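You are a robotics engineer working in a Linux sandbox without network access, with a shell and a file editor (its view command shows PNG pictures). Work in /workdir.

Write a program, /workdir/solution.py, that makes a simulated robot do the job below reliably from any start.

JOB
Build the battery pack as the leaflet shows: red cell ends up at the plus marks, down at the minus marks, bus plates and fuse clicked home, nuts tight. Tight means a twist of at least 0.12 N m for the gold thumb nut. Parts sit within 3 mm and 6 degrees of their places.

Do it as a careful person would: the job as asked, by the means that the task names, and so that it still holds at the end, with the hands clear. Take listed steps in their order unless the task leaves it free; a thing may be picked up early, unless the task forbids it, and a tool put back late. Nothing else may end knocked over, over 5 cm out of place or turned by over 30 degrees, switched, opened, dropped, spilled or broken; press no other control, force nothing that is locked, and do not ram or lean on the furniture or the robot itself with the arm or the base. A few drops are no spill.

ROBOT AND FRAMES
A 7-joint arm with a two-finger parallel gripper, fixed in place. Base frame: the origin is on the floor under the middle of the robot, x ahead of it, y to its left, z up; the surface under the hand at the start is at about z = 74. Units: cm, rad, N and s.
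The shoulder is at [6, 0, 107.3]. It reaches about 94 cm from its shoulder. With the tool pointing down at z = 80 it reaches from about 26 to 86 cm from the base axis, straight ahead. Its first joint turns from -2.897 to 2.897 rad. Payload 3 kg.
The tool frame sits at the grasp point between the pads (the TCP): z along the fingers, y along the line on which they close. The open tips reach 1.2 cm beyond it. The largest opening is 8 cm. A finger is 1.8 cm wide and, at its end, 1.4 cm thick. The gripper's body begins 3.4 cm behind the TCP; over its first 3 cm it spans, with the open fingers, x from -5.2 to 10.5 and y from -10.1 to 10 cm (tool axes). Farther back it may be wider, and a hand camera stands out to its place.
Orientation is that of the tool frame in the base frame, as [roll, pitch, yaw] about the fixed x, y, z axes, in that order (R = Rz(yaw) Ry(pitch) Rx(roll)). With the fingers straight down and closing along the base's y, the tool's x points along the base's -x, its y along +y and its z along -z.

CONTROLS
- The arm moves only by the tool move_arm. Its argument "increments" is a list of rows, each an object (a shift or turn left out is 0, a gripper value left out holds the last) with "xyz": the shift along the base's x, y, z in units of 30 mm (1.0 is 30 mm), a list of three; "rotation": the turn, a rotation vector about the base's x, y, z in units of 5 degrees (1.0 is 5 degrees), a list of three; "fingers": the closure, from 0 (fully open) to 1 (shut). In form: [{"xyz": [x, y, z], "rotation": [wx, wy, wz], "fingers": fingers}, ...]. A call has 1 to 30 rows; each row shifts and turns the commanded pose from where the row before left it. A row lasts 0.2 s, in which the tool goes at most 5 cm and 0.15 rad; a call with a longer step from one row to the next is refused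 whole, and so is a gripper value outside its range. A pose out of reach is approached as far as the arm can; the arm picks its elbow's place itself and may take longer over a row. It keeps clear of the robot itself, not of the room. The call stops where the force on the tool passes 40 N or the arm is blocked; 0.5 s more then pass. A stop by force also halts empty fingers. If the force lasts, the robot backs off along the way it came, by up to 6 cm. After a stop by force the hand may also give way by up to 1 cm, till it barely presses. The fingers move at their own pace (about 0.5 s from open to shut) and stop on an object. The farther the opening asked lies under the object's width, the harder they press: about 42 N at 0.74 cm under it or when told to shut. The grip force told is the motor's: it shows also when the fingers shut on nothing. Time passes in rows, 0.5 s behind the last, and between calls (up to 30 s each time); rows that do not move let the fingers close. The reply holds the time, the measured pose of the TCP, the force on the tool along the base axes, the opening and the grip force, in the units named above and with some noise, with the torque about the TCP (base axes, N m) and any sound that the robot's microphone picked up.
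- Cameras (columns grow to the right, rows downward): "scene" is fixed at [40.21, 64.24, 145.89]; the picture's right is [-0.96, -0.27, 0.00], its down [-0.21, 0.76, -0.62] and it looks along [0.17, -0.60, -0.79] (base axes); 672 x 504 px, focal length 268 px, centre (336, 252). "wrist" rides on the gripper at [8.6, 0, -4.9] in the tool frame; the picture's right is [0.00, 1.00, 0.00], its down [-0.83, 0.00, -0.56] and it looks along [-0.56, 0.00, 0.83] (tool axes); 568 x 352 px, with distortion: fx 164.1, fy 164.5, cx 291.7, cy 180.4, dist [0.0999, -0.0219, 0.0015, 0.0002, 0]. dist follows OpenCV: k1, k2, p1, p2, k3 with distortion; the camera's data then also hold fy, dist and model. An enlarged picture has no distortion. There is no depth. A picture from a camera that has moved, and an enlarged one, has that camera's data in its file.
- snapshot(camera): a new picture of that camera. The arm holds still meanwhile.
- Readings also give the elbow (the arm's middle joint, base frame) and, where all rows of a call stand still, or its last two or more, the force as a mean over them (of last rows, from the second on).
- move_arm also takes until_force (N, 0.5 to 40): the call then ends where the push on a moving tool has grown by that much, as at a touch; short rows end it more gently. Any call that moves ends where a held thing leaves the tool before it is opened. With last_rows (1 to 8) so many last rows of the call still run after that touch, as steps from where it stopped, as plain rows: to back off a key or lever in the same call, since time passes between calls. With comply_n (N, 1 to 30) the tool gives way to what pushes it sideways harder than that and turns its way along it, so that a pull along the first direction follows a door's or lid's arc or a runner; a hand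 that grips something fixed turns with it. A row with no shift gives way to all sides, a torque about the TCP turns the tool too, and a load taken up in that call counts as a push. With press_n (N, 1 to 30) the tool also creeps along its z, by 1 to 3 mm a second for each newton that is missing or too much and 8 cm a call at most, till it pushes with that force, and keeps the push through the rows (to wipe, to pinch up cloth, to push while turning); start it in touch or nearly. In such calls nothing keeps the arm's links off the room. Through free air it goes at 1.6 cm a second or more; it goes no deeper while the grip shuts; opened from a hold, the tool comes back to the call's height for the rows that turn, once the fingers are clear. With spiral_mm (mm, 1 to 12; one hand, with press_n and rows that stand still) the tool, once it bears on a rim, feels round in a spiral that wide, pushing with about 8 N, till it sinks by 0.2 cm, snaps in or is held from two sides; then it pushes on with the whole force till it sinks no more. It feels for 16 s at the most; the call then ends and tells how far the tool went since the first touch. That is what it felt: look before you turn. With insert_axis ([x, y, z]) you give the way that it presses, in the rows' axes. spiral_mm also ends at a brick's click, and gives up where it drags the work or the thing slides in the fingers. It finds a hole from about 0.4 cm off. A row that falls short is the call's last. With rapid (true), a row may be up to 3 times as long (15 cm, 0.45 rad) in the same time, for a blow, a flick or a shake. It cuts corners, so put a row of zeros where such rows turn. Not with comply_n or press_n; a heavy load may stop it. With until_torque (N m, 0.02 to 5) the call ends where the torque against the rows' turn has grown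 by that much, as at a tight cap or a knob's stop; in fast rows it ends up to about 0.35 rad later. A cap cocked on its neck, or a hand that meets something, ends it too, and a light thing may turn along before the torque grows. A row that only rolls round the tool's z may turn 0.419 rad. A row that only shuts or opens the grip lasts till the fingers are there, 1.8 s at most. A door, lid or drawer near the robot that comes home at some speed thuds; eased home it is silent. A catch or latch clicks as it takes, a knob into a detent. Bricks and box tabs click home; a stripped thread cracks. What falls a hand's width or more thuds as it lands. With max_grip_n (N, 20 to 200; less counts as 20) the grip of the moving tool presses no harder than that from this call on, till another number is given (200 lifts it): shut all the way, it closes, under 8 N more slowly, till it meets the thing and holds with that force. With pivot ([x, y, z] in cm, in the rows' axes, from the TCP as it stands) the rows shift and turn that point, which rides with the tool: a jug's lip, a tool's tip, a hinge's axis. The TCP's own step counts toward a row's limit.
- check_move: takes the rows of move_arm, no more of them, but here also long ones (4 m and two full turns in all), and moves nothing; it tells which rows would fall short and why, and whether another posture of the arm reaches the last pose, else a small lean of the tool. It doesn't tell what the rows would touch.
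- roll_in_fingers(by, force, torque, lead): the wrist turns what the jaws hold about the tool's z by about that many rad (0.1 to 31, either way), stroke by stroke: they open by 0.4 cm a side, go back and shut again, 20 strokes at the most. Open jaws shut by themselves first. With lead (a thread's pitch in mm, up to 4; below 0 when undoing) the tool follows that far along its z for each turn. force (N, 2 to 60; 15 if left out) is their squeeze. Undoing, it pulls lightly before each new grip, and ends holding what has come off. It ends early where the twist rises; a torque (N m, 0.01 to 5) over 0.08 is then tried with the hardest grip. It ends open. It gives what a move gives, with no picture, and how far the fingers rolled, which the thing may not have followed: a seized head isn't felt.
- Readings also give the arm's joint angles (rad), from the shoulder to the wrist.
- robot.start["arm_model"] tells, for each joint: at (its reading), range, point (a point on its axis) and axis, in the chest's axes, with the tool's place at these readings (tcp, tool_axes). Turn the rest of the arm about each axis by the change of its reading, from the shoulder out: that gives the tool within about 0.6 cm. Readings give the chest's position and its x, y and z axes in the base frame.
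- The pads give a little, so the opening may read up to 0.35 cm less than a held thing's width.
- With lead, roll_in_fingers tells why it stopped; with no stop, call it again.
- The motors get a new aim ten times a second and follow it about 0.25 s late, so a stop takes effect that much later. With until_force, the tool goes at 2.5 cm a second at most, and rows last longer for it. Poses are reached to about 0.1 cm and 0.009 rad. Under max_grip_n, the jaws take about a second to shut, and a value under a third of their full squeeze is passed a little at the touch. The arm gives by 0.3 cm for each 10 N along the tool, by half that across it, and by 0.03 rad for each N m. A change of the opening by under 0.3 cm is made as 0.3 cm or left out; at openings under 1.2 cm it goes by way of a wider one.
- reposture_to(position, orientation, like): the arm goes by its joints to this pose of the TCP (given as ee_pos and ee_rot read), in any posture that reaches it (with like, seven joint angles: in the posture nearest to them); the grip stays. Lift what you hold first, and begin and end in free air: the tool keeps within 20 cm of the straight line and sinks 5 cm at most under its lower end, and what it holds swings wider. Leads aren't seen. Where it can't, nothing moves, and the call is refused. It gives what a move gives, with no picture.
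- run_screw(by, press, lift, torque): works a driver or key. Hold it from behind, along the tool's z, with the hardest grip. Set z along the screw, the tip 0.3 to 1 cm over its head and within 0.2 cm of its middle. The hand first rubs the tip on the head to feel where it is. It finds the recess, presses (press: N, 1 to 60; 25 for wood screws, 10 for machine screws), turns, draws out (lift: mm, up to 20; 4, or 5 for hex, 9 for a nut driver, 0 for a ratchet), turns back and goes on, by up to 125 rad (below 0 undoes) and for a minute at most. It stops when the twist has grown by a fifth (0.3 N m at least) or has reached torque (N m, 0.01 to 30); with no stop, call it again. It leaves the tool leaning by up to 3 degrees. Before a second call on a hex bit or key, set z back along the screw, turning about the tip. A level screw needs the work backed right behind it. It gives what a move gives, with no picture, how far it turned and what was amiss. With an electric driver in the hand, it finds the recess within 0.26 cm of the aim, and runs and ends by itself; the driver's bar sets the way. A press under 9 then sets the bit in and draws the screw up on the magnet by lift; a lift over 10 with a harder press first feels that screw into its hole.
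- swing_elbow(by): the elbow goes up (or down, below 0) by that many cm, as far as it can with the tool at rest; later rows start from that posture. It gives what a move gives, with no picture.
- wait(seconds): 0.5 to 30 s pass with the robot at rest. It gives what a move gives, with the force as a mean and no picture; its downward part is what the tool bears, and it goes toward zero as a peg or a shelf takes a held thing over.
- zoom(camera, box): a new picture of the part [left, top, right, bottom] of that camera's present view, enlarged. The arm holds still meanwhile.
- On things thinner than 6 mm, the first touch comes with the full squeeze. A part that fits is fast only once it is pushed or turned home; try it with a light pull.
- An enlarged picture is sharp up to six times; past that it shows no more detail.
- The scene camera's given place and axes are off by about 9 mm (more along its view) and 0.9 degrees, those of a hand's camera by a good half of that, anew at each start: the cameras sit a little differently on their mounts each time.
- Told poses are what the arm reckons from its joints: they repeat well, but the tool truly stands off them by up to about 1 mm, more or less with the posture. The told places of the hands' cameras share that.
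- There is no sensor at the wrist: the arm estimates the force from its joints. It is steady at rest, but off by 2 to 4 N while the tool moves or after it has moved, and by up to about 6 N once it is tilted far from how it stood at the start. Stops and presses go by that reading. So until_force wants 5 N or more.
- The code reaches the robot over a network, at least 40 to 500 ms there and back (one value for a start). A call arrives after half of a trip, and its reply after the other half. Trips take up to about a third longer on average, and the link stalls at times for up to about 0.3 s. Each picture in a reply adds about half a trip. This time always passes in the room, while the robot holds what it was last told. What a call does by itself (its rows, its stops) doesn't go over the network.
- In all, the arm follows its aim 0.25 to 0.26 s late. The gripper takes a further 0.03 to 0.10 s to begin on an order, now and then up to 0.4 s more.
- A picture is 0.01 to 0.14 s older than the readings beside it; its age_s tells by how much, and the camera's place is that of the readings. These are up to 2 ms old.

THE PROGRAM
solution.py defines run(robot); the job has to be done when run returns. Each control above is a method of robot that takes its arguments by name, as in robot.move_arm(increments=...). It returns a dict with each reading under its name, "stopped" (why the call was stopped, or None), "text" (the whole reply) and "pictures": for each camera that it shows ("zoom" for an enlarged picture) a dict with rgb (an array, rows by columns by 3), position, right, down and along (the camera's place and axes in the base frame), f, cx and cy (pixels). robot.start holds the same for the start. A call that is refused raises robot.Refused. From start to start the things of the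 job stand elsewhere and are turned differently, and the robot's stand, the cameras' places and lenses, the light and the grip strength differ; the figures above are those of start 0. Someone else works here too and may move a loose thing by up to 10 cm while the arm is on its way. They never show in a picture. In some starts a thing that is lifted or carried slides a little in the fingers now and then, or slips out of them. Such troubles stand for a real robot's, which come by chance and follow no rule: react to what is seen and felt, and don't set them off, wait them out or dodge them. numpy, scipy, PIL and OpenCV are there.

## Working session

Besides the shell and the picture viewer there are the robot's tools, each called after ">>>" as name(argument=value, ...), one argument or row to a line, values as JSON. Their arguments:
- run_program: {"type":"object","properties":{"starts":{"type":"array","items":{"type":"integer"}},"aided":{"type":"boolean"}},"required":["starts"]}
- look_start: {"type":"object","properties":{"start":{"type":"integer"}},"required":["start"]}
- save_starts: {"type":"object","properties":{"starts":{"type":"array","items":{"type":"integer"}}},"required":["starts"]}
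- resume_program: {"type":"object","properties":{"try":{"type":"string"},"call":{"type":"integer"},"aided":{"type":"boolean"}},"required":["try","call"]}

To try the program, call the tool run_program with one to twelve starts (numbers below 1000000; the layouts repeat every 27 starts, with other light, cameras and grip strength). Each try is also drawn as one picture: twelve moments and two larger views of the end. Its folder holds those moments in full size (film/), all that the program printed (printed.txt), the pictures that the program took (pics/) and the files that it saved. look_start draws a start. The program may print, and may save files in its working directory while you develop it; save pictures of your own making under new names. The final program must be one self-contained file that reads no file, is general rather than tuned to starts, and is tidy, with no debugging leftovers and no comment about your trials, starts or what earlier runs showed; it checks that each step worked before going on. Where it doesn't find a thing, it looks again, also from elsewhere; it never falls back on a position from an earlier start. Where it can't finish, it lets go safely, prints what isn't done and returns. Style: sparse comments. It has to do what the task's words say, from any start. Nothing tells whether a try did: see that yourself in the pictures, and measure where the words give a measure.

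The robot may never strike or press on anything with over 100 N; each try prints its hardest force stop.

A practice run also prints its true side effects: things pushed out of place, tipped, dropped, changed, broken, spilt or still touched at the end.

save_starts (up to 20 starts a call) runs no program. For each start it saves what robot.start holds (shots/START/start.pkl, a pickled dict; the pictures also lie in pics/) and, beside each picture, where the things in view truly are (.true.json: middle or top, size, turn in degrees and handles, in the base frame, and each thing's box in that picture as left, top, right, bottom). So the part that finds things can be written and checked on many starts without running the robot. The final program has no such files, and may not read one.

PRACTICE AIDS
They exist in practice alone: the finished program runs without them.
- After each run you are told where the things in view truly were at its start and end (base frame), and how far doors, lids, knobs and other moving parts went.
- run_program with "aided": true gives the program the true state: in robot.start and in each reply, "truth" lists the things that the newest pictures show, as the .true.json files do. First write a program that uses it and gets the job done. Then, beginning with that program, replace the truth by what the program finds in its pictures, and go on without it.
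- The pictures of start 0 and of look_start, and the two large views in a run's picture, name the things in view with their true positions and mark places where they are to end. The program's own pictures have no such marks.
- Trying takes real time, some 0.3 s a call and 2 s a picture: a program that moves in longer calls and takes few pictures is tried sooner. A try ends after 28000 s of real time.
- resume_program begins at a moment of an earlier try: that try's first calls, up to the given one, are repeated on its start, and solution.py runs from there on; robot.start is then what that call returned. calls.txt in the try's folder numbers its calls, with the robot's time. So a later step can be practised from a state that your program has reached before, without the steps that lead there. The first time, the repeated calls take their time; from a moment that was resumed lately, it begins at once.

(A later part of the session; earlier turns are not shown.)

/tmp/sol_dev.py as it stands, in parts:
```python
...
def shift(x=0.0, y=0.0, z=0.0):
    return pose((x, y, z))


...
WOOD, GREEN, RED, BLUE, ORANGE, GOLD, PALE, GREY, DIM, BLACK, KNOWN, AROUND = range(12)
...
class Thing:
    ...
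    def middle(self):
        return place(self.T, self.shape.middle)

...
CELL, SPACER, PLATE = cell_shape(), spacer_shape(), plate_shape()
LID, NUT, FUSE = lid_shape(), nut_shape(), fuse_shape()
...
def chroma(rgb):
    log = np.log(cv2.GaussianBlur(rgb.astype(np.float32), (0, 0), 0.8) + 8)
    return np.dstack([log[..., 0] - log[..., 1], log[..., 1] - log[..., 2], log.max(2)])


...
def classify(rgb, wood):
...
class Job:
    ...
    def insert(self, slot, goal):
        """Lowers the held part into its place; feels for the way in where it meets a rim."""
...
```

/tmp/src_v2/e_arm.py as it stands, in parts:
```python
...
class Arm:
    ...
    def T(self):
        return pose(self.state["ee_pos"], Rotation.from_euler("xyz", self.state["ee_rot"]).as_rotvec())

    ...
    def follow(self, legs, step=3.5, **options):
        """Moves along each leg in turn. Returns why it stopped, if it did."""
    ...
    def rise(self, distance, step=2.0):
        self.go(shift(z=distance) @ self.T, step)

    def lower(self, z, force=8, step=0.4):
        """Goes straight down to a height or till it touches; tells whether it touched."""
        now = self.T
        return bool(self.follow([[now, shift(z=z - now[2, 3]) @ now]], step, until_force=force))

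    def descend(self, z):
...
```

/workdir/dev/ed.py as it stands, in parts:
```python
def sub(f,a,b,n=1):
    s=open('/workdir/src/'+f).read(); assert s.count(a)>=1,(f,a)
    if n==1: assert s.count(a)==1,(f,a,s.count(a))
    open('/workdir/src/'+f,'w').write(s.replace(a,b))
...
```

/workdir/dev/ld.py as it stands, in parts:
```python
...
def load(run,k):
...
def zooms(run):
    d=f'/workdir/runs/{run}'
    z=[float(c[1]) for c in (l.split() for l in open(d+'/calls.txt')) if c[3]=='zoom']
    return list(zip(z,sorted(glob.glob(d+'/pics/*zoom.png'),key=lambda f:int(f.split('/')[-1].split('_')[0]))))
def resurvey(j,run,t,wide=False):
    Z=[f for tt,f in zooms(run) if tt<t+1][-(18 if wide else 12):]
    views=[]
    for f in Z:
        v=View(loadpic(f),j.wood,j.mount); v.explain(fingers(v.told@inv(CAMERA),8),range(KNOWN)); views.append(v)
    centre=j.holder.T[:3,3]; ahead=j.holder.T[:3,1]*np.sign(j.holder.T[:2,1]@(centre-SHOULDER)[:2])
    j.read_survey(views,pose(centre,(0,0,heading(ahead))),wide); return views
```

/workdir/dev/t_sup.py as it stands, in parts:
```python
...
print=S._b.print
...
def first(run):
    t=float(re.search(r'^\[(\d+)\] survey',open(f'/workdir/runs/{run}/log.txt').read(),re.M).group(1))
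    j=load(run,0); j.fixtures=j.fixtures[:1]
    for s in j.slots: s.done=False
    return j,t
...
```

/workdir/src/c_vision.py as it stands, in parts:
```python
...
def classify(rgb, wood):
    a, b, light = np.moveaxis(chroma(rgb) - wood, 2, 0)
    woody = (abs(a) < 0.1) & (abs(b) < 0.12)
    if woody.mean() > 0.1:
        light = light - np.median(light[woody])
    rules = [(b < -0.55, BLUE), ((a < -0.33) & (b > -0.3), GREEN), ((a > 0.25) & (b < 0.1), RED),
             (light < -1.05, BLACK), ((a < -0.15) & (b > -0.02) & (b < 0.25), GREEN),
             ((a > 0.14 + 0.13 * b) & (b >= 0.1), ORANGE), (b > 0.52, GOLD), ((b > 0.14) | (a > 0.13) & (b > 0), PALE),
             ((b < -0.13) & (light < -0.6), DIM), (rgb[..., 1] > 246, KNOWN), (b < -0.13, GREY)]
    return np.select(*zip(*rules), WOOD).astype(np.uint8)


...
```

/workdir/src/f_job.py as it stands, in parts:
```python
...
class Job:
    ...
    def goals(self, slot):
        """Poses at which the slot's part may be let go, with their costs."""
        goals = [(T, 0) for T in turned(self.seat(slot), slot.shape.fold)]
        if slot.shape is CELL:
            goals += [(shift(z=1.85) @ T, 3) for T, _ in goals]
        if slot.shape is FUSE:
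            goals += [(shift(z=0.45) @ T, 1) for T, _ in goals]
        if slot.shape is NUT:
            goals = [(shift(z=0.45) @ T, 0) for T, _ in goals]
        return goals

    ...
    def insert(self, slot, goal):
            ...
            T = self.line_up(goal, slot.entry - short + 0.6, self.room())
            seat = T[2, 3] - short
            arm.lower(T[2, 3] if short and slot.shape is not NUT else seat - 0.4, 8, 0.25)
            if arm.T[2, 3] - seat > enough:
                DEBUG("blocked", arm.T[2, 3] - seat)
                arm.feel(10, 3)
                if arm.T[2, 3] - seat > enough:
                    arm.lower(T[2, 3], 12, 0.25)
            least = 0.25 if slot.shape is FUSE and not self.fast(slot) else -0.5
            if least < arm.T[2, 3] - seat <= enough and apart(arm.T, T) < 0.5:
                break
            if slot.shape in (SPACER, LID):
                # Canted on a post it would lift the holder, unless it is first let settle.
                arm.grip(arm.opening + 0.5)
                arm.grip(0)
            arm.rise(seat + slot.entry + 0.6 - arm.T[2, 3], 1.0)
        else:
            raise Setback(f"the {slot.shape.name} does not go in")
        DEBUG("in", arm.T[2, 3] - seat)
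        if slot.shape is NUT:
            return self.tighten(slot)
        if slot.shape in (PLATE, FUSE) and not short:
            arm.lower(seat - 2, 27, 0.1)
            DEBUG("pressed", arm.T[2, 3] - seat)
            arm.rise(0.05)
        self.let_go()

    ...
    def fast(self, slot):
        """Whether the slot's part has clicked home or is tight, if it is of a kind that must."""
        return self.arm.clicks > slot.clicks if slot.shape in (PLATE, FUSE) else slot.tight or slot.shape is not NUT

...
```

```bash
cd /workdir/dev; cat > t_x.py <<'E'
import sys; sys.path.insert(0,'/workdir/dev')
from t_sup import *
runs=[d.split('/')[-1] for a in ('016','017','018','020','022','029','031','032') for d in sorted(glob.glob(f'/workdir/runs/{a}*'))]
for run in runs:
    try: j,t=first(run)
    except Exception: continue
    Z=[f for tt,f in zooms(run) if tt<t+1][-12:]
    A=[]
    for f in Z[:8]:
        p=loadpic(f); L=classify(p['rgb'],j.wood); c=chroma(p['rgb'])-j.wood
        m=cv2.erode(np.uint8(L==WOOD),np.ones((9,9)))>0
        A.append(c[m][::7])
    A=np.vstack(A); k=np.polyfit(A[:,1],A[:,0],1)
    x=A[:,0]-0.3*A[:,1]
    print(run,j.wood.round(2),'slope',k.round(2),'b',np.percentile(A[:,1],(1,99)).round(2),'x',np.percentile(x,(50,99,99.9)).round(3))
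E
python3 t_x.py
```

```text
016_start0 [0.18 0.32 5.35] slope [ 0.53 -0.  ] b [-0.05  0.06] x [-0.002  0.014  0.021]
016_start5 [0.15 0.28 5.48] slope [ 0.66 -0.01] b [-0.06  0.06] x [-0.003  0.022  0.027]
016_start8 [0.14 0.27 5.32] slope [ 0.59 -0.  ] b [-0.05  0.06] x [-0.001  0.022  0.027]
016_start9 [0.15 0.24 5.29] slope [ 0.53 -0.01] b [-0.05  0.06] x [-0.002  0.025  0.033]
017_start10 [0.22 0.33 5.5 ] slope [ 0.9  -0.03] b [-0.05  0.07] x [-0.005  0.019  0.024]
017_start13 [0.14 0.23 5.28] slope [0.43 0.  ] b [-0.05  0.06] x [0.001 0.018 0.026]
017_start29 [0.15 0.27 5.19] slope [ 0.57 -0.01] b [-0.05  0.06] x [-0.001  0.019  0.023]
017_start30 [0.13 0.26 5.26] slope [ 0.41 -0.  ] b [-0.05  0.07] x [-0.001  0.02   0.031]
017_start6 [0.13 0.29 5.28] slope [0.44 0.  ] b [-0.05  0.07] x [0.002 0.022 0.029]
017_start8 [0.14 0.27 5.32] slope [ 0.59 -0.  ] b [-0.05  0.06] x [-0.001  0.022  0.027]
018_start11 [0.18 0.27 5.49] slope [ 0.81 -0.02] b [-0.05  0.06] x [-0.008  0.021  0.026]
018_start12 [0.18 0.28 5.4 ] slope [ 0.59 -0.01] b [-0.05  0.06] x [-0.004  0.023  0.03 ]
018_start33 [0.12 0.24 5.5 ] slope [0.37 0.  ] b [-0.05  0.06] x [0.007 0.025 0.029]
018_start35 [0.15 0.31 5.25] slope [ 0.51 -0.  ] b [-0.05  0.06] x [-0.     0.015  0.022]
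018_start40 [0.16 0.25 5.45] slope [ 0.62 -0.01] b [-0.05  0.06] x [-0.001  0.021  0.025]
018_start7 [0.21 0.3  5.38] slope [ 0.51 -0.  ] b [-0.05  0.06] x [-0.001  0.017  0.024]
020_start27 [0.21 0.33 5.32] slope [0.44 0.  ] b [-0.06  0.06] x [0.    0.015 0.023]
020_start28 [0.16 0.24 5.33] slope [ 0.59 -0.01] b [-0.05  0.06] x [-0.002  0.021  0.027]
020_start31 [0.13 0.21 5.47] slope [ 0.56 -0.  ] b [-0.05  0.06] x [-0.001  0.023  0.028]
020_start32 [0.13 0.26 5.41] slope [ 0.48 -0.  ] b [-0.05  0.06] x [0.    0.024 0.03 ]
020_start34 [0.11 0.2  5.46] slope [ 0.62 -0.01] b [-0.06  0.05] x [-0.01   0.021  0.025]
020_start36 [0.16 0.25 5.37] slope [ 0.48 -0.  ] b [-0.05  0.06] x [0.    0.019 0.024]
020_start37 [0.14 0.25 5.42] slope [ 0.87 -0.01] b [-0.09  0.06] x [-0.012  0.035  0.042]
020_start38 [0.16 0.29 5.4 ] slope [ 0.55 -0.01] b [-0.05  0.06] x [-0.003  0.019  0.025]
022_start39 [0.12 0.27 5.26] slope [ 0.57 -0.01] b [-0.05  0.06] x [-0.003  0.018  0.022]
022_start54 [0.08 0.21 5.12] slope [ 0.44 -0.  ] b [-0.05  0.06] x [-0.002  0.021  0.028]
022_start55 [0.15 0.21 5.32] slope [0.45 0.  ] b [-0.05  0.06] x [0.001 0.02  0.027]
022_start57 [0.13 0.23 5.27] slope [ 0.49 -0.  ] b [-0.05  0.06] x [-0.002  0.015  0.019]
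022_start64 [0.13 0.26 5.54] slope [ 0.52 -0.  ] b [-0.05  0.06] x [0.007 0.026 0.031]
022_start65 [0.15 0.3  5.39] slope [ 0.51 -0.  ] b [-0.05  0.06] x [-0.002  0.014  0.019]
029_start18 [0.13 0.25 5.38] slope [ 0.92 -0.01] b [-0.09  0.05] x [-0.016  0.025  0.03 ]
031_start21 [0.19 0.34 5.45] slope [ 1.01 -0.01] b [-0.08  0.06] x [-0.013  0.03   0.037]
031_start24 [0.12 0.32 5.57] slope [0.4 0. ] b [-0.06  0.06] x [-0.007  0.089  0.099]
031_start26 [0.14 0.28 5.17] slope [0.46 0.  ] b [-0.05  0.07] x [0.003 0.018 0.027]
032_start26 [0.14 0.28 5.17] slope [0.46 0.  ] b [-0.05  0.07] x [0.003 0.018 0.027]
032_start48 [0.14 0.27 5.38] slope [ 0.56 -0.01] b [-0.05  0.06] x [-0.002  0.019  0.023]
032_start51 [0.2  0.28 5.29] slope [0.48 0.  ] b [-0.05  0.06] x [0.001 0.016 0.023]
032_start53 [0.14 0.28 5.43] slope [ 0.6 -0. ] b [-0.05  0.06] x [-0.     0.022  0.028]
```

```bash
cd /workdir; cat dev/ed.py; python3 - <<'E'
import sys; sys.path.insert(0,'/workdir/dev')
from ed import *
sub('c_vision.py','''    rules = [(b < -0.55, BLUE)''','''    glossy = (a - 0.3 * b > 0.075) & (light > 0)
    rules = [(b < -0.55, BLUE)''')
sub('c_vision.py','''             ((a > 0.14 + 0.13 * b) & (b >= 0.1), ORANGE), (b > 0.52, GOLD), ((b > 0.14) | (a > 0.13) & (b > 0), PALE),
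''','''             ((a > 0.14 + 0.13 * b) & (b >= 0.1), ORANGE), (b > 0.52, GOLD),
             ((b > 0.14) | (a > 0.13) & (b > 0) | glossy, PALE),
''')
sub('e_arm.py','''        return bool(self.follow([[now, shift(z=z - now[2, 3]) @ now]], step, until_force=force))
''','''        if self.follow([[now, shift(z=z - now[2, 3]) @ now]], step, until_force=force):
            return True
        # Held up without a stop, the arm would spring down once the fingers open.
        short = self.T[2, 3] - z
        if short > 0.25:
            self.rise(short)
        return short > 0.25
''')
sub('f_job.py','''        if slot.shape is FUSE:
            goals += [(shift(z=0.45) @ T, 1) for T, _ in goals]
        if slot.shape is NUT:
''','''        if slot.shape in (NUT, FUSE):
''')
sub('f_job.py','''            least = 0.25 if slot.shape is FUSE and not self.fast(slot) else -0.5
            if least < arm.T''','''            if -0.5 < arm.T''')
sub('f_job.py','''        if slot.shape in (PLATE, FUSE) and not short:
''','''        if slot.shape is PLATE:
''')
E
./build.sh; cd dev; cat > t_x.py <<'E'
import sys; sys.path.insert(0,'/workdir/dev')
from ld import *
print=S._b.print
for t,w,k in ((220,0,0),(710,0,10),(1282,0,14),(1328,0,14),(1386,1,14)):
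    j=load('032_start26',k); resurvey(j,'032_start26',t,w); print(t,[(x.shape.name,x.middle.round(1).tolist()) for x in j.loose if x.shape is not CELL],flush=True)
E
(python3 t_x.py > /tmp/p1.txt 2>&1; python3 t_sup.py 031 032_start48 032_start51 029 >> /tmp/p1.txt 2>&1) & python3 t_sup.py 020 > /tmp/p2.txt 2>&1; wait; cat /tmp/p1.txt /tmp/p2.txt | sed 's/np.float64//g' | cut -c1-300
```

```text
def sub(f,a,b,n=1):
    s=open('/workdir/src/'+f).read(); assert s.count(a)>=1,(f,a)
    if n==1: assert s.count(a)==1,(f,a,s.count(a))
    open('/workdir/src/'+f,'w').write(s.replace(a,b))
def between(f,a,b,new):
    s=open('/workdir/src/'+f).read(); i=s.index(a); j=s.index(b,i+1) if b else len(s)
    open('/workdir/src/'+f,'w').write(s[:i]+new+s[j:])
220 [('lid', [65.7, 43.7, 75.7]), ('bus plate', [39.6, 67.9, 74.6]), ('bus plate', [46.1, 70.9, 74.6]), ('fuse', [26.9, 40.1, 74.5]), ('spacer', [46.6, 36.9, 75.0]), ('nut', [49.2, 48.1, 74.6]), ('nut', [42.8, 24.3, 74.6])]
710 [('lid', [65.7, 43.6, 75.7]), ('bus plate', [50.2, 65.8, 74.6]), ('fuse', [26.9, 40.0, 74.5]), ('nut', [49.2, 48.1, 74.6]), ('nut', [42.8, 24.3, 74.6])]
1282 [('fuse', [26.9, 40.0, 74.5])]
1328 [('fuse', [26.9, 40.0, 74.5])]
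1386 [('fuse', [26.9, 40.0, 74.5])]
Traceback (most recent call last):
  File "/workdir/dev/t_sup.py", line 21, in <module>
    t0=time.time(); resurvey(j,run,t); tr=truth(int(run.split('start')[1])%27)
                                          ~~~~~^^^^^^^^^^^^^^^^^^^^^^^^^^^^^^^
  File "/workdir/dev/t_det.py", line 8, in truth
    for t in json.load(open(f'/workdir/shots/{s}/pics/000_{c}.true.json'))['things']: th[(t['name'],tuple(t['centre']))]=t
                       ~~~~^^^^^^^^^^^^^^^^^^^^^^^^^^^^^^^^^^^^^^^^^^^^^^
FileNotFoundError: [Errno 2] No such file or directory: '/workdir/shots/18/pics/000_scene.true.json'
020_start27 24s miss {} far [] low [] false [((0.62), 'cell'), ((0.61), 'cell'), ((0.58), 'cell')]
020_start28 28s miss {} far [] low [] false [((0.64), 'tray'), ((0.62), 'fuse stand'), ((0.53), 'cell')]
020_start31 27s miss {} far [] low [] false [((0.62), 'cell'), ((0.61), 'cell'), ((0.58), 'cell')]
020_start32 29s miss {} far [] low [] false [((0.73), 'fuse stand'), ((0.73), 'fuse stand'), ((0.63), 'cell')]
020_start34 26s miss {} far [] low [] false [((0.61), 'cell'), ((0.56), 'fuse stand'), ((0.56), 'cell')]
020_start36 26s miss {} far [] low [] false [((0.64), 'fuse stand'), ((0.61), 'tray'), ((0.6), 'tray')]
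020_start37 26s miss {} far [] low [] false [((0.74), 'tray'), ((0.73), 'tray'), ((0.64), 'cell')]
020_start38 26s miss {} far [] low [] false [((0.66), 'nut'), ((0.66), 'cell'), ((0.64), 'fuse stand')]
```

>>> run_program(
  starts=[41,42,43,44,45,46,47,80],
)

```text
start 41: the program ran to its end; ended at 1225 s after 671 calls; force stops 0; side effects: none; picture: runs/034_start41/film.png
truly, at the start (base frame, cm): lithium cell middle [60.3, 45.2, 77.5], turned 71.0 degrees; lithium cell middle [58.3, 28.7, 77.9], turned 90.0 degrees; lithium cell middle [58.3, 33.5, 77.9], turned 90.0 degrees; lithium cell middle [53.5, 28.7, 77.9], turned 90.0 degrees; lithium cell middle [71.3, 44.7, 77.5], turned 49.0 degrees; lithium cell middle [63.1, 28.7, 77.9], turned 90.0 degrees; lithium cell middle [63.1, 33.5, 77.9], turned 90.0 degrees; lithium cell middle [67.9, 28.7, 77.9], turned 90.0 degrees; grey cell spacer middle [38.7, 11.2, 75.0], turned -89.0 degrees; blue pack lid middle [59.4, -8.8, 75.7], turned 74.0 degrees; copper bus plate middle [72.4, 22.1, 74.6], turned 33.0 degrees; copper bus plate middle [65.7, 12.1, 74.6], turned -103.0 degrees; gold thumb nut middle [64.8, 18.7, 74.6], turned -28.0 degrees; gold thumb nut middle [74.3, 7.8, 74.6], turned -65.0 degrees; orange fuse middle [67.7, 5.4, 74.4], turned 107.0 degrees; cell holder middle [56.0, 12.0, 79.4], turned -90.0 degrees
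truly, at the end (base frame, cm): lithium cell middle [54.7, 13.3, 78.4], turned 90.0 degrees; lithium cell middle [54.8, 8.3, 78.4], turned 37.0 degrees; lithium cell middle [54.7, 10.8, 78.4], turned -27.0 degrees; lithium cell middle [54.7, 15.8, 78.4], turned 57.0 degrees; grey cell spacer middle [56.0, 12.0, 81.6], turned -90.0 degrees; blue pack lid middle [56.0, 12.0, 83.5], turned -89.0 degrees; gold thumb nut middle [55.9, 18.3, 84.1], turned 173.0 degrees; gold thumb nut middle [56.1, 5.9, 84.1], turned -61.0 degrees; orange fuse middle [56.0, 13.1, 85.3], turned -89.0 degrees; cell holder middle [56.0, 12.1, 79.4], turned -89.0 degrees; battery pack leaflet middle [89.1, 13.0, 87.3], turned -93.0 degrees
[284] red-down cell at (-1.25, 1.25): the part left the fingers
[1225] The pack is built.

start 42: the program ran to its end; ended at 1146 s after 558 calls; force stops 0; side effects: none; picture: runs/034_start42/film.png
truly, at the start (base frame, cm): lithium cell middle [29.0, 48.5, 77.5], turned 124.0 degrees; lithium cell middle [31.5, 65.1, 77.9], turned 135.0 degrees; lithium cell middle [28.1, 68.4, 77.9], turned 135.0 degrees; lithium cell middle [28.1, 61.7, 77.9], turned 135.0 degrees; lithium cell middle [35.0, 78.0, 77.9], turned -141.0 degrees; lithium cell middle [34.9, 68.4, 77.9], turned 135.0 degrees; lithium cell middle [31.5, 71.8, 77.9], turned 135.0 degrees; lithium cell middle [38.3, 71.8, 77.9], turned 135.0 degrees; grey cell spacer middle [34.0, 38.6, 75.0], turned -24.0 degrees; blue pack lid middle [51.3, 26.7, 75.7], turned -51.0 degrees; copper bus plate middle [42.5, 63.6, 74.6], turned 142.0 degrees; copper bus plate middle [52.6, 65.2, 74.6], turned 1.0 degrees; gold thumb nut middle [53.3, 44.0, 74.6], turned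 -30.0 degrees; gold thumb nut middle [55.2, 48.2, 74.6], turned 90.0 degrees; orange fuse middle [65.7, 36.9, 74.4], turned 89.0 degrees; cell holder middle [41.7, 51.6, 79.4], turned -45.0 degrees
truly, at the end (base frame, cm): lithium cell middle [38.2, 53.4, 78.4], turned 104.0 degrees; lithium cell middle [41.7, 49.8, 78.4], turned -169.0 degrees; lithium cell middle [43.5, 48.0, 78.4], turned 148.0 degrees; lithium cell middle [40.0, 51.6, 78.4], turned 130.0 degrees; grey cell spacer middle [41.7, 51.6, 81.6], turned -46.0 degrees; blue pack lid middle [41.7, 51.6, 83.5], turned -46.0 degrees; gold thumb nut middle [46.1, 47.2, 84.1], turned -94.0 degrees; gold thumb nut middle [37.4, 56.0, 84.1], turned 96.0 degrees; orange fuse middle [41.0, 52.3, 85.3], turned -46.0 degrees; cell holder middle [41.8, 51.6, 79.4], turned -46.0 degrees; battery pack leaflet middle [65.3, 75.9, 87.3], turned -47.0 degrees
[1145] The pack is built.

start 43: the program ran to its end; ended at 1180 s after 559 calls; force stops 0; side effects: none; picture: runs/034_start43/film.png
truly, at the start (base frame, cm): lithium cell middle [18.3, 54.6, 77.5], turned 152.0 degrees; lithium cell middle [31.5, 65.1, 77.9], turned 135.0 degrees; lithium cell middle [28.1, 68.4, 77.9], turned 135.0 degrees; lithium cell middle [28.1, 61.7, 77.9], turned 135.0 degrees; lithium cell middle [35.0, 80.5, 77.5], turned -142.0 degrees; lithium cell middle [34.9, 68.4, 77.9], turned 135.0 degrees; lithium cell middle [31.5, 71.8, 77.9], turned 135.0 degrees; lithium cell middle [38.3, 71.8, 77.9], turned 135.0 degrees; grey cell spacer middle [47.7, 23.2, 75.0], turned 94.0 degrees; blue pack lid middle [30.3, 39.5, 75.7], turned -21.0 degrees; copper bus plate middle [42.8, 60.0, 74.6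], turned -59.0 degrees; copper bus plate middle [47.4, 65.8, 74.6], turned -72.0 degrees; gold thumb nut middle [47.5, 56.4, 74.6], turned -109.0 degrees; gold thumb nut middle [53.9, 59.1, 74.6], turned -75.0 degrees; orange fuse middle [60.1, 44.0, 74.4], turned 25.0 degrees
truly, at the end (base frame, cm): lithium cell middle [41.7, 49.8, 78.4], turned 23.0 degrees; lithium cell middle [38.2, 53.4, 78.4], turned 104.0 degrees; lithium cell middle [43.5, 48.0, 78.4], turned 169.0 degrees; lithium cell middle [40.0, 51.6, 78.4], turned 133.0 degrees; grey cell spacer middle [41.7, 51.5, 81.6], turned 134.0 degrees; blue pack lid middle [41.7, 51.5, 83.5], turned -46.0 degrees; gold thumb nut middle [37.4, 56.0, 84.1], turned 81.0 degrees; gold thumb nut middle [46.1, 47.1, 84.1], turned -106.0 degrees; orange fuse middle [41.0, 52.3, 85.3], turned -46.0 degrees; cell holder middle [41.7, 51.6, 79.4], turned -45.0 degrees; battery pack leaflet middle [61.9, 75.4, 87.3], turned -47.0 degrees
[1179] The pack is built.

start 44: the program ran to its end; ended at 1437 s after 768 calls; force stops 0; side effects: none; picture: runs/034_start44/film.png
truly, at the start (base frame, cm): lithium cell middle [47.6, 37.6, 77.5], turned 39.0 degrees; lithium cell middle [56.4, 24.8, 77.5], turned -74.0 degrees; lithium cell middle [58.3, 33.5, 77.9], turned 90.0 degrees; lithium cell middle [53.5, 28.7, 77.9], turned 90.0 degrees; lithium cell middle [68.9, 41.1, 77.5], turned 67.0 degrees; lithium cell middle [63.1, 28.7, 77.9], turned 90.0 degrees; lithium cell middle [63.1, 33.5, 77.9], turned 90.0 degrees; lithium cell middle [67.9, 28.7, 77.9], turned 90.0 degrees; grey cell spacer middle [38.0, -5.2, 75.0], turned -9.0 degrees; blue pack lid middle [62.2, -11.7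, 75.7], turned -82.0 degrees; copper bus plate middle [67.9, 20.6, 74.6], turned -99.0 degrees; copper bus plate middle [68.5, 10.3, 74.6], turned -69.0 degrees; gold thumb nut middle [62.9, 3.1, 74.6], turned 113.0 degrees; gold thumb nut middle [63.3, 12.7, 74.6], turned 171.0 degrees; orange fuse middle [73.1, -11.4, 74.4], turned -131.0 degrees; cell holder middle [56.0, 12.0, 79.4], turned -90.0 degrees
truly, at the end (base frame, cm): lithium cell middle [54.8, 15.7, 78.4], turned -19.0 degrees; lithium cell middle [54.7, 10.7, 78.4], turned 130.0 degrees; lithium cell middle [54.7, 8.2, 78.4], turned 89.0 degrees; lithium cell middle [54.8, 13.2, 78.4], turned 78.0 degrees; grey cell spacer middle [56.0, 11.9, 81.6], turned 89.0 degrees; blue pack lid middle [56.0, 11.9, 83.5], turned -91.0 degrees; gold thumb nut middle [56.1, 18.2, 84.1], turned -49.0 degrees; gold thumb nut middle [55.9, 5.8, 84.1], turned 64.0 degrees; orange fuse middle [56.0, 13.0, 85.3], turned -91.0 degrees; cell holder middle [56.0, 12.0, 79.4], turned -91.0 degrees; battery pack leaflet middle [87.7, 11.8, 87.3], turned -91.0 degrees
[180] red-up cell at (-3.75, -1.25): the part left the fingers
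[1437] The pack is built.

start 45: the program ran to its end; ended at 1581 s after 996 calls; force stops 0; side effects: none; picture: runs/034_start45/film.png
truly, at the start (base frame, cm): lithium cell middle [16.8, 62.4, 77.5], turned -107.0 degrees; lithium cell middle [31.5, 58.0, 77.9], turned 135.0 degrees; lithium cell middle [28.1, 61.4, 77.9], turned 135.0 degrees; lithium cell middle [28.1, 54.6, 77.9], turned 135.0 degrees; lithium cell middle [23.8, 70.6, 77.5], turned -136.0 degrees; lithium cell middle [51.3, 54.9, 77.5], turned 140.0 degrees; lithium cell middle [31.5, 64.8, 77.9], turned 135.0 degrees; lithium cell middle [38.3, 64.8, 77.9], turned 135.0 degrees; grey cell spacer middle [45.9, 19.1, 75.0], turned 2.0 degrees; blue pack lid middle [62.8, 32.8, 75.7], turned -48.0 degrees; copper bus plate middle [46.6, 61.1, 74.6], turned 138.0 degrees; copper bus plate middle [46.0, 49.9, 74.6], turned -114.0 degrees; gold thumb nut middle [54.5, 45.4, 74.6], turned -79.0 degrees; gold thumb nut middle [54.2, 52.1, 74.6], turned -19.0 degrees; orange fuse middle [63.8, 41.9, 75.9], turned -45.0 degrees; cell holder middle [41.7, 44.5, 79.4], turned -45.0 degrees
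truly, at the end (base frame, cm): lithium cell middle [43.5, 44.6, 78.4], turned -107.0 degrees; lithium cell middle [39.9, 48.1, 78.4], turned -172.0 degrees; lithium cell middle [28.1, 61.4, 77.9], turned 135.0 degrees; lithium cell middle [28.1, 54.6, 77.9], turned 135.0 degrees; lithium cell middle [38.1, 46.3, 78.4], turned 126.0 degrees; lithium cell middle [31.5, 64.8, 77.9], turned 135.0 degrees; lithium cell middle [38.3, 64.8, 77.9], turned 135.0 degrees; grey cell spacer middle [45.9, 19.1, 75.0], turned 2.0 degrees; blue pack lid middle [62.8, 32.8, 75.7], turned -48.0 degrees; copper bus plate middle [46.6, 61.1, 74.6], turned 138.0 degrees; copper bus plate middle [46.0, 49.9, 74.6], turned -114.0 degrees; gold thumb nut middle [54.5, 45.4, 74.6], turned -79.0 degrees; gold thumb nut middle [54.2, 52.1, 74.6], turned -19.0 degrees; orange fuse middle [63.8, 41.9, 75.9], turned -45.0 degrees
[255] red-up cell at (1.25, -1.25): the part left the fingers
[420] red-up cell at (1.25, -1.25): no way to take hold of a cell
[577] red-up cell at (1.25, -1.25): no way to take hold of a cell
[726] red-up cell at (1.25, -1.25): no way to take hold of a cell
[873] red-up cell at (1.25, -1.25): no way to take hold of a cell
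[1057] red-up cell at (1.25, -1.25): no way to take hold of a cell
[1207] red-up cell at (1.25, -1.25): no way to take hold of a cell
[1356] red-up cell at (1.25, -1.25): no way to take hold of a cell
[1566] red-up cell at (1.25, -1.25): no way to take hold of a cell
[1581] Not done: red-up cell at (1.25, -1.25); red-down cell at (-1.25, 1.25); red-down cell at (-1.25, -1.25); red-down cell at (3.75, 1.25); red-down cell at (3.75, -1.25); spacer; bus plate 1; bus plate 2; lid; nut 1; nut 2; fuse

start 46: the program ran to its end; ended at 1294 s after 660 calls; force stops 0; side effects: none; picture: runs/034_start46/film.png
truly, at the start (base frame, cm): lithium cell middle [43.5, 37.3, 77.5], turned 178.0 degrees; lithium cell middle [46.4, 28.4, 77.5], turned -114.0 degrees; lithium cell middle [58.3, 38.5, 77.9], turned 90.0 degrees; lithium cell middle [53.5, 33.7, 77.9], turned 90.0 degrees; lithium cell middle [67.9, 38.5, 77.9], turned 90.0 degrees; lithium cell middle [63.5, 26.9, 77.5], turned 81.0 degrees; lithium cell middle [63.1, 38.5, 77.9], turned 90.0 degrees; lithium cell middle [67.9, 33.7, 77.9], turned 90.0 degrees; grey cell spacer middle [47.9, 15.9, 75.0], turned -86.0 degrees; blue pack lid middle [45.8, 0.9, 75.7], turned -168.0 degrees; copper bus plate middle [69.8, 24.1, 74.6], turned 93.0 degrees; copper bus plate middle [67.7, 17.0, 74.6], turned -110.0 degrees; gold thumb nut middle [61.4, 7.6, 74.6], turned -148.0 degrees; gold thumb nut middle [67.7, 11.0, 74.6], turned -61.0 degrees; orange fuse middle [59.7, -3.3, 74.4], turned -109.0 degrees
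truly, at the end (base frame, cm): lithium cell middle [54.8, 15.7, 78.4], turned 102.0 degrees; lithium cell middle [54.7, 20.7, 78.4], turned 171.0 degrees; lithium cell middle [54.7, 13.2, 78.4], turned 104.0 degrees; lithium cell middle [54.7, 18.2, 78.4], turned 77.0 degrees; grey cell spacer middle [56.0, 17.0, 81.6], turned -90.0 degrees; blue pack lid middle [56.0, 17.0, 83.5], turned -90.0 degrees; gold thumb nut middle [55.9, 23.2, 84.1], turned -150.0 degrees; gold thumb nut middle [56.0, 10.8, 84.1], turned -82.0 degrees; orange fuse middle [56.0, 18.0, 85.3], turned -90.0 degrees; cell holder middle [56.0, 17.0, 79.4], turned -90.0 degrees; battery pack leaflet middle [88.2, 23.7, 87.3], turned -93.0 degrees
[521] bus plate 1: the bus plate is no longer where it was seen
[1294] The pack is built.

start 47: the program ran to its end; ended at 1830 s after 1131 calls; force stops 0; side effects: none; picture: runs/034_start47/film.png
truly, at the start (base frame, cm): lithium cell middle [24.0, 58.1, 77.5], turned 14.0 degrees; lithium cell middle [31.5, 65.1, 77.9], turned 135.0 degrees; lithium cell middle [28.1, 68.4, 77.9], turned 135.0 degrees; lithium cell middle [28.1, 61.7, 77.9], turned 135.0 degrees; lithium cell middle [24.6, 77.5, 77.5], turned 2.0 degrees; lithium cell middle [34.9, 68.4, 77.9], turned 135.0 degrees; lithium cell middle [31.5, 71.8, 77.9], turned 135.0 degrees; lithium cell middle [38.3, 71.8, 77.9], turned 135.0 degrees; grey cell spacer middle [38.0, 35.9, 75.0], turned -148.0 degrees; blue pack lid middle [58.8, 41.2, 75.7], turned 172.0 degrees; copper bus plate middle [50.7, 64.2, 74.6], turned 111.0 degrees; copper bus plate middle [47.2, 56.4, 74.6], turned -152.0 degrees; gold thumb nut middle [55.6, 54.1, 74.6],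 turned -23.0 degrees; gold thumb nut middle [58.4, 58.2, 74.6], turned 65.0 degrees; orange fuse middle [72.3, 46.6, 74.4], turned -91.0 degrees; cell holder middle [41.7, 51.6, 79.4], turned -45.0 degrees
truly, at the end (base frame, cm): lithium cell middle [38.2, 53.3, 78.4], turned -16.0 degrees; lithium cell middle [39.9, 55.1, 78.4], turned -146.0 degrees; grey cell spacer middle [41.7, 51.5, 81.6], turned -45.0 degrees; blue pack lid middle [41.6, 51.6, 83.5], turned -45.0 degrees; gold thumb nut middle [37.3, 56.0, 84.1], turned -44.0 degrees; gold thumb nut middle [46.1, 47.2, 84.1], turned 42.0 degrees; orange fuse middle [49.3, 26.3, 74.4], turned -149.0 degrees; black lead plug middle [-0.5, 86.2, 74.5], turned -45.0 degrees
[1168] fuse: the fuse does not go in
[1251] fuse: the fuse is no longer where it was seen
[1380] fuse: no fuse in sight
[1440] fuse: the fuse is no longer where it was seen
[1492] fuse: the fuse is no longer where it was seen
[1568] fuse: the fuse is no longer where it was seen
[1620] fuse: the fuse is no longer where it was seen
[1672] fuse: the fuse is no longer where it was seen
[1816] fuse: no fuse in sight
[1830] Not done: fuse

start 80: the program ran to its end; ended at 1238 s after 723 calls; force stops 0; side effects: none; picture: runs/034_start80/film.png
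truly, at the start (base frame, cm): lithium cell middle [21.6, 56.4, 77.5], turned -170.0 degrees; lithium cell middle [29.3, 63.0, 77.5], turned -123.0 degrees; lithium cell middle [24.6, 72.0, 77.9], turned 135.0 degrees; lithium cell middle [24.6, 65.2, 77.9], turned 135.0 degrees; lithium cell middle [22.7, 83.9, 77.5], turned -90.0 degrees; lithium cell middle [31.4, 72.0, 77.9], turned 135.0 degrees; lithium cell middle [28.0, 75.4, 77.9], turned 135.0 degrees; lithium cell middle [34.8, 75.4, 77.9], turned 135.0 degrees; grey cell spacer middle [46.7, 36.9, 75.0], turned 172.0 degrees; blue pack lid middle [65.8, 43.7, 75.7], turned -136.0 degrees; copper bus plate middle [46.2, 71.0, 74.6], turned -62.0 degrees; copper bus plate middle [39.8, 67.9, 74.6], turned -58.0 degrees; gold thumb nut middle [49.3, 48.2, 74.6], turned -157.0 degrees; gold thumb nut middle [60.7, 61.6, 74.6], turned -166.0 degrees; orange fuse middle [55.7, 54.9, 74.4], turned -27.0 degrees
truly, at the end (base frame, cm): lithium cell middle [34.6, 56.8, 78.4], turned 147.0 degrees; lithium cell middle [38.2, 53.3, 78.4], turned -122.0 degrees; lithium cell middle [40.0, 51.6, 78.4], turned 166.0 degrees; lithium cell middle [36.4, 55.1, 78.4], turned 154.0 degrees; grey cell spacer middle [38.2, 55.1, 81.6], turned -45.0 degrees; blue pack lid middle [38.2, 55.1, 83.5], turned -45.0 degrees; gold thumb nut middle [33.8, 59.5, 84.1], turned 93.0 degrees; gold thumb nut middle [42.6, 50.7, 84.1], turned -156.0 degrees; orange fuse middle [37.5, 55.7, 85.3], turned 135.0 degrees; cell holder middle [38.2, 55.1, 79.4], turned -45.0 degrees; battery pack leaflet middle [64.8, 76.4, 87.3], turned -42.0 degrees
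[498] bus plate 1: the part left the fingers
[877] nut 2: no way to take hold of a nut
[914] nut 2: no way to take hold of a nut
[1237] The pack is built.
```

```bash
cd /workdir; grep -n "slot 3 " -A32 runs/034_start45/log.txt | cut -c1-520; ls runs/034_start45/ | grep survey
```

```text
33:[235] slot 3 red-up cell at (1.25, -1.25) [0.4, 0.2, 0.5, 2.2, -0.2, 0.8, 0.2] t 235.0
34-[241] relook d017 cell [23.7, 70.63, 77.49] yaw 0.0 tilt 0.0 d [0.01, 0.02, 0.0] sup 0.95 col 0.87
35-[241] plan cost 0.0/3.3 w 2.08 open 3.4 [23.7, 70.6, 79.7] turn 29 lean -0 -> [41.6, 42.8, 82.5] turn -5 lean -0
36-[246] near d018 cell [23.68, 70.62, 77.49] yaw 0.0 tilt 0.0 d [-0.03, -0.0, 0.0] sup 0.89 col 1.00
37-[252] held d019 d [0.02, 0.06, -0.03] [-0.0, 0.4, 0.0] sup 0.88
38-   [255] z 91.15 w 0.0 F [0.4, 0.4, -0.1] ['heard: thud', 'stopped in row 12: the held thing left the tool; the commanded pose is now the measured one']
39-!!! red-up cell at (1.25, -1.25): the part left the fingers
40-[262] pack d [0.01, 0.01, 0.0] -0.02 sup 0.96
41-[262] part d020 [-0.04, -0.22, -0.0] sup 0.49 tilt 0.6 False
42-[266] pack d [-0.0, 0.02, 0.0] 0.0 sup 0.95
43-[266] part d021 [0.11, -0.11, -0.0] sup 0.61 tilt 2.5 False
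44-[273] pack d [0.0, -0.03, 0.0] -0.03 sup 0.95
45-[273] part d022 [0.2, -0.06, -0.01] sup 0.51 tilt 3.4 False
46-[311] survey d023 holder [41.64, 44.56, 73.99] yaw -44.5 tilt 0.0 mount [-0.12, 0.02, 0.31] ['jig', 'tray', 'fuse stand', 'leaflet'] ['cell[28.1, 54.6, 78.0]t180', 'cell[38.3, 64.7, 77.9]t180', 'cell[31.5, 64.7, 77.9]t180', 'cell[28.1, 61.4, 77.9]t180', 'lid[62.7, 32.7, 75.7]t0', 'bus plate[46.6, 61.0, 74.6]t0', 'bus plate[45.9, 49.9, 74.6]t0', 'fuse[63.7, 41.8, 75.9]t0', 'spacer[45.8, 19.1, 74.9]t0', 'nut[54.1, 52.0, 74.6]t0', 'nut[54.5, 45.4, 74.6]t0']
47-[389] survey d024 holder [41.64, 44.56, 73.99] yaw -44.5 tilt 0.0 mount [-0.12, 0.02, 0.31] ['jig', 'tray', 'fuse stand', 'leaflet'] ['cell[28.1, 61.3, 77.9]t180', 'cell[31.5, 64.7, 77.9]t180', 'cell[28.1, 54.5, 77.9]t180', 'cell[38.3, 64.7, 77.9]t180', 'lid[62.8, 32.7, 75.7]t0', 'bus plate[46.6, 61.0, 74.6]t0', 'bus plate[45.9, 49.9, 74.6]t0', 'fuse[63.7, 41.8, 75.9]t0', 'spacer[45.8, 19.1, 74.9]t0', 'nut[54.5, 45.4, 74.6]t0', 'nut[54.1, 52.1, 74.6]t0']
48-   [416] z 104.69 w 7.99 F [-0.6, 0.5, -0.4] ['out of reach, approached as far as the arm can: row 4 (row 4: the arm is stretched; short by 1.2 cm and 0.0 rad)']
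49-   [ reposture [1.463, -0.3, 0.033, 2.372, 0.014, 1.068, -0.007] lowest elbow 115.4
50-!!! red-up cell at (1.25, -1.25): no way to take hold of a cell
51-[494] survey d025 holder [41.64, 44.56, 73.99] yaw -44.5 tilt 0.0 mount [-0.12, 0.02, 0.31] ['jig', 'tray', 'fuse stand', 'leaflet'] ['cell[28.1, 61.3, 77.9]t180', 'cell[31.5, 64.7, 77.9]t180', 'cell[38.3, 64.7, 77.9]t180', 'cell[28.1, 54.6, 77.9]t180', 'lid[62.8, 32.7, 75.7]t0', 'bus plate[46.6, 61.0, 74.6]t0', 'bus plate[46.0, 49.8, 74.6]t0', 'fuse[63.7, 41.8, 75.9]t0', 'spacer[45.8, 19.1, 74.9]t0', 'nut[54.5, 45.3, 74.6]t0', 'nut[54.2, 52.0, 74.6]t0']
52-[577] survey d026 holder [41.64, 44.56, 73.99] yaw -44.5 tilt 0.0 mount [-0.12, 0.02, 0.31] ['jig', 'tray', 'fuse stand', 'leaflet'] ['cell[28.1, 61.3, 77.9]t180', 'cell[31.5, 64.7, 77.9]t180', 'cell[28.1, 54.5, 77.9]t180', 'cell[38.3, 64.7, 77.9]t180', 'lid[62.8, 32.7, 75.7]t0', 'bus plate[46.6, 61.0, 74.6]t0', 'bus plate[45.9, 49.8, 74.6]t0', 'fuse[63.7, 41.8, 75.9]t0', 'spacer[45.8, 19.1, 74.9]t0', 'nut[54.5, 45.3, 74.6]t0', 'nut[54.1, 52.0, 74.6]t0']
53-!!! red-up cell at (1.25, -1.25): no way to take hold of a cell
54-[650] survey d027 holder [41.64, 44.56, 73.99] yaw -44.5 tilt 0.0 mount [-0.12, 0.02, 0.31] ['jig', 'tray', 'fuse stand', 'leaflet'] ['cell[28.1, 54.5, 77.9]t180', 'cell[38.3, 64.7, 77.9]t180', 'cell[31.5, 64.8, 77.9]t180', 'cell[28.1, 61.4, 77.9]t180', 'lid[62.7, 32.7, 75.7]t0', 'bus plate[46.6, 61.0, 74.6]t0', 'bus plate[45.9, 49.9, 74.6]t0', 'fuse[63.7, 41.8, 75.9]t0', 'spacer[45.8, 19.1, 74.9]t0', 'nut[54.1, 52.0, 74.6]t0', 'nut[54.5, 45.3, 74.6]t0']
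55-[726] survey d028 holder [41.64, 44.56, 73.99] yaw -44.5 tilt 0.0 mount [-0.12, 0.02, 0.31] ['jig', 'tray', 'fuse stand', 'leaflet'] ['cell[31.5, 64.7, 77.9]t180', 'cell[38.3, 64.7, 77.9]t180', 'cell[28.1, 54.6, 77.9]t180', 'cell[28.1, 61.3, 77.9]t180', 'lid[62.8, 32.7, 75.7]t0', 'bus plate[46.6, 61.0, 74.6]t0', 'bus plate[45.9, 49.8, 74.6]t0', 'fuse[63.7, 41.8, 75.9]t0', 'spacer[45.8, 19.1, 74.9]t0', 'nut[54.5, 45.3, 74.6]t0', 'nut[54.1, 52.1, 74.6]t0']
56-!!! red-up cell at (1.25, -1.25): no way to take hold of a cell
57-[799] survey d029 holder [41.64, 44.56, 73.99] yaw -44.5 tilt 0.0 mount [-0.12, 0.02, 0.31] ['jig', 'tray', 'fuse stand', 'leaflet'] ['cell[28.1, 54.5, 77.9]t180', 'cell[38.3, 64.7, 77.9]t180', 'cell[31.5, 64.8, 77.9]t179', 'cell[28.1, 61.4, 77.9]t180', 'lid[62.8, 32.7, 75.7]t0', 'bus plate[46.6, 61.0, 74.6]t0', 'bus plate[45.9, 49.9, 74.6]t0', 'fuse[63.8, 41.8, 75.9]t0', 'spacer[45.8, 19.1, 74.9]t0', 'nut[54.1, 52.1, 74.6]t0', 'nut[54.5, 45.4, 74.6]t0']
58-[873] survey d030 holder [41.64, 44.56, 73.99] yaw -44.5 tilt 0.0 mount [-0.12, 0.02, 0.31] ['jig', 'tray', 'fuse stand', 'leaflet'] ['cell[28.1, 61.3, 77.9]t180', 'cell[31.5, 64.7, 77.9]t180', 'cell[38.3, 64.7, 77.9]t180', 'cell[28.1, 54.5, 77.9]t180', 'lid[62.8, 32.8, 75.7]t0', 'bus plate[46.6, 61.0, 74.6]t0', 'bus plate[45.9, 49.9, 74.6]t0', 'fuse[63.7, 41.8, 75.9]t0', 'spacer[45.8, 19.1, 74.9]t0', 'nut[54.5, 45.4, 74.6]t0', 'nut[54.1, 52.1, 74.6]t0']
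59-!!! red-up cell at (1.25, -1.25): no way to take hold of a cell
60-[966] survey d031 holder [41.64, 44.56, 73.99] yaw -44.5 tilt 0.0 mount [-0.12, 0.02, 0.31] ['jig', 'tray', 'fuse stand', 'leaflet'] ['cell[28.1, 61.4, 77.9]t180', 'cell[38.3, 64.8, 77.9]t180', 'cell[28.1, 54.6, 77.9]t180', 'cell[31.5, 64.8, 77.9]t180', 'lid[62.8, 32.8, 75.7]t0', 'bus plate[46.6, 61.1, 74.6]t0', 'bus plate[46.0, 49.9, 74.6]t0', 'fuse[63.8, 41.9, 75.9]t0', 'spacer[45.9, 19.1, 74.9]t0', 'nut[54.5, 45.4, 74.6]t0', 'nut[54.2, 52.1, 74.6]t0']
61-   [992] z 104.68 w 7.99 F [-0.5, 0.0, -0.8] ['out of reach, approached as far as the arm can: row 4 (row 4: the arm is stretched; short by 1.2 cm and 0.0 rad)']
62-   [ reposture [1.473, -0.302, 0.023, 2.375, 0.01, 1.066, -0.005] lowest elbow 115.38
63-[1057] survey d032 holder [41.64, 44.56, 73.99] yaw -44.5 tilt 0.0 mount [-0.12, 0.02, 0.31] ['jig', 'tray', 'fuse stand', 'leaflet'] ['cell[31.5, 64.7, 77.9]t180', 'cell[28.1, 54.5, 77.9]t180', 'cell[38.3, 64.7, 77.9]t180', 'cell[28.1, 61.3, 77.9]t180', 'lid[62.8, 32.7, 75.7]t0', 'bus plate[46.6, 61.0, 74.6]t0', 'bus plate[45.9, 49.8, 74.6]t0', 'fuse[63.7, 41.8, 75.9]t0', 'spacer[45.8, 19.1, 74.9]t0', 'nut[54.5, 45.3, 74.6]t0', 'nut[54.1, 52.0, 74.6]t0']
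64-!!! red-up cell at (1.25, -1.25): no way to take hold of a cell
65-[1130] survey d033 holder [41.64, 44.56, 73.99] yaw -44.5 tilt 0.0 mount [-0.12, 0.02, 0.31] ['jig', 'tray', 'fuse stand', 'leaflet'] ['cell[28.1, 54.5, 77.9]t180', 'cell[38.3, 64.7, 77.9]t180', 'cell[31.5, 64.8, 77.9]t179', 'cell[28.1, 61.3, 77.9]t180', 'lid[62.8, 32.7, 75.7]t0', 'bus plate[46.6, 61.0, 74.6]t0', 'bus plate[45.9, 49.8, 74.6]t0', 'fuse[63.8, 41.8, 75.9]t0', 'spacer[45.9, 19.1, 74.9]t0', 'nut[54.1, 52.0, 74.6]t0', 'nut[54.5, 45.3, 74.6]t0']
d001_survey.jpg
d023_survey.jpg
d024_survey.jpg
d025_survey.jpg
d026_survey.jpg
d027_survey.jpg
d028_survey.jpg
d029_survey.jpg
d030_survey.jpg
d031_survey.jpg
d032_survey.jpg
d033_survey.jpg
d034_survey.jpg
d035_survey.jpg
d036_survey.jpg
d037_survey.jpg
d038_survey.jpg
```

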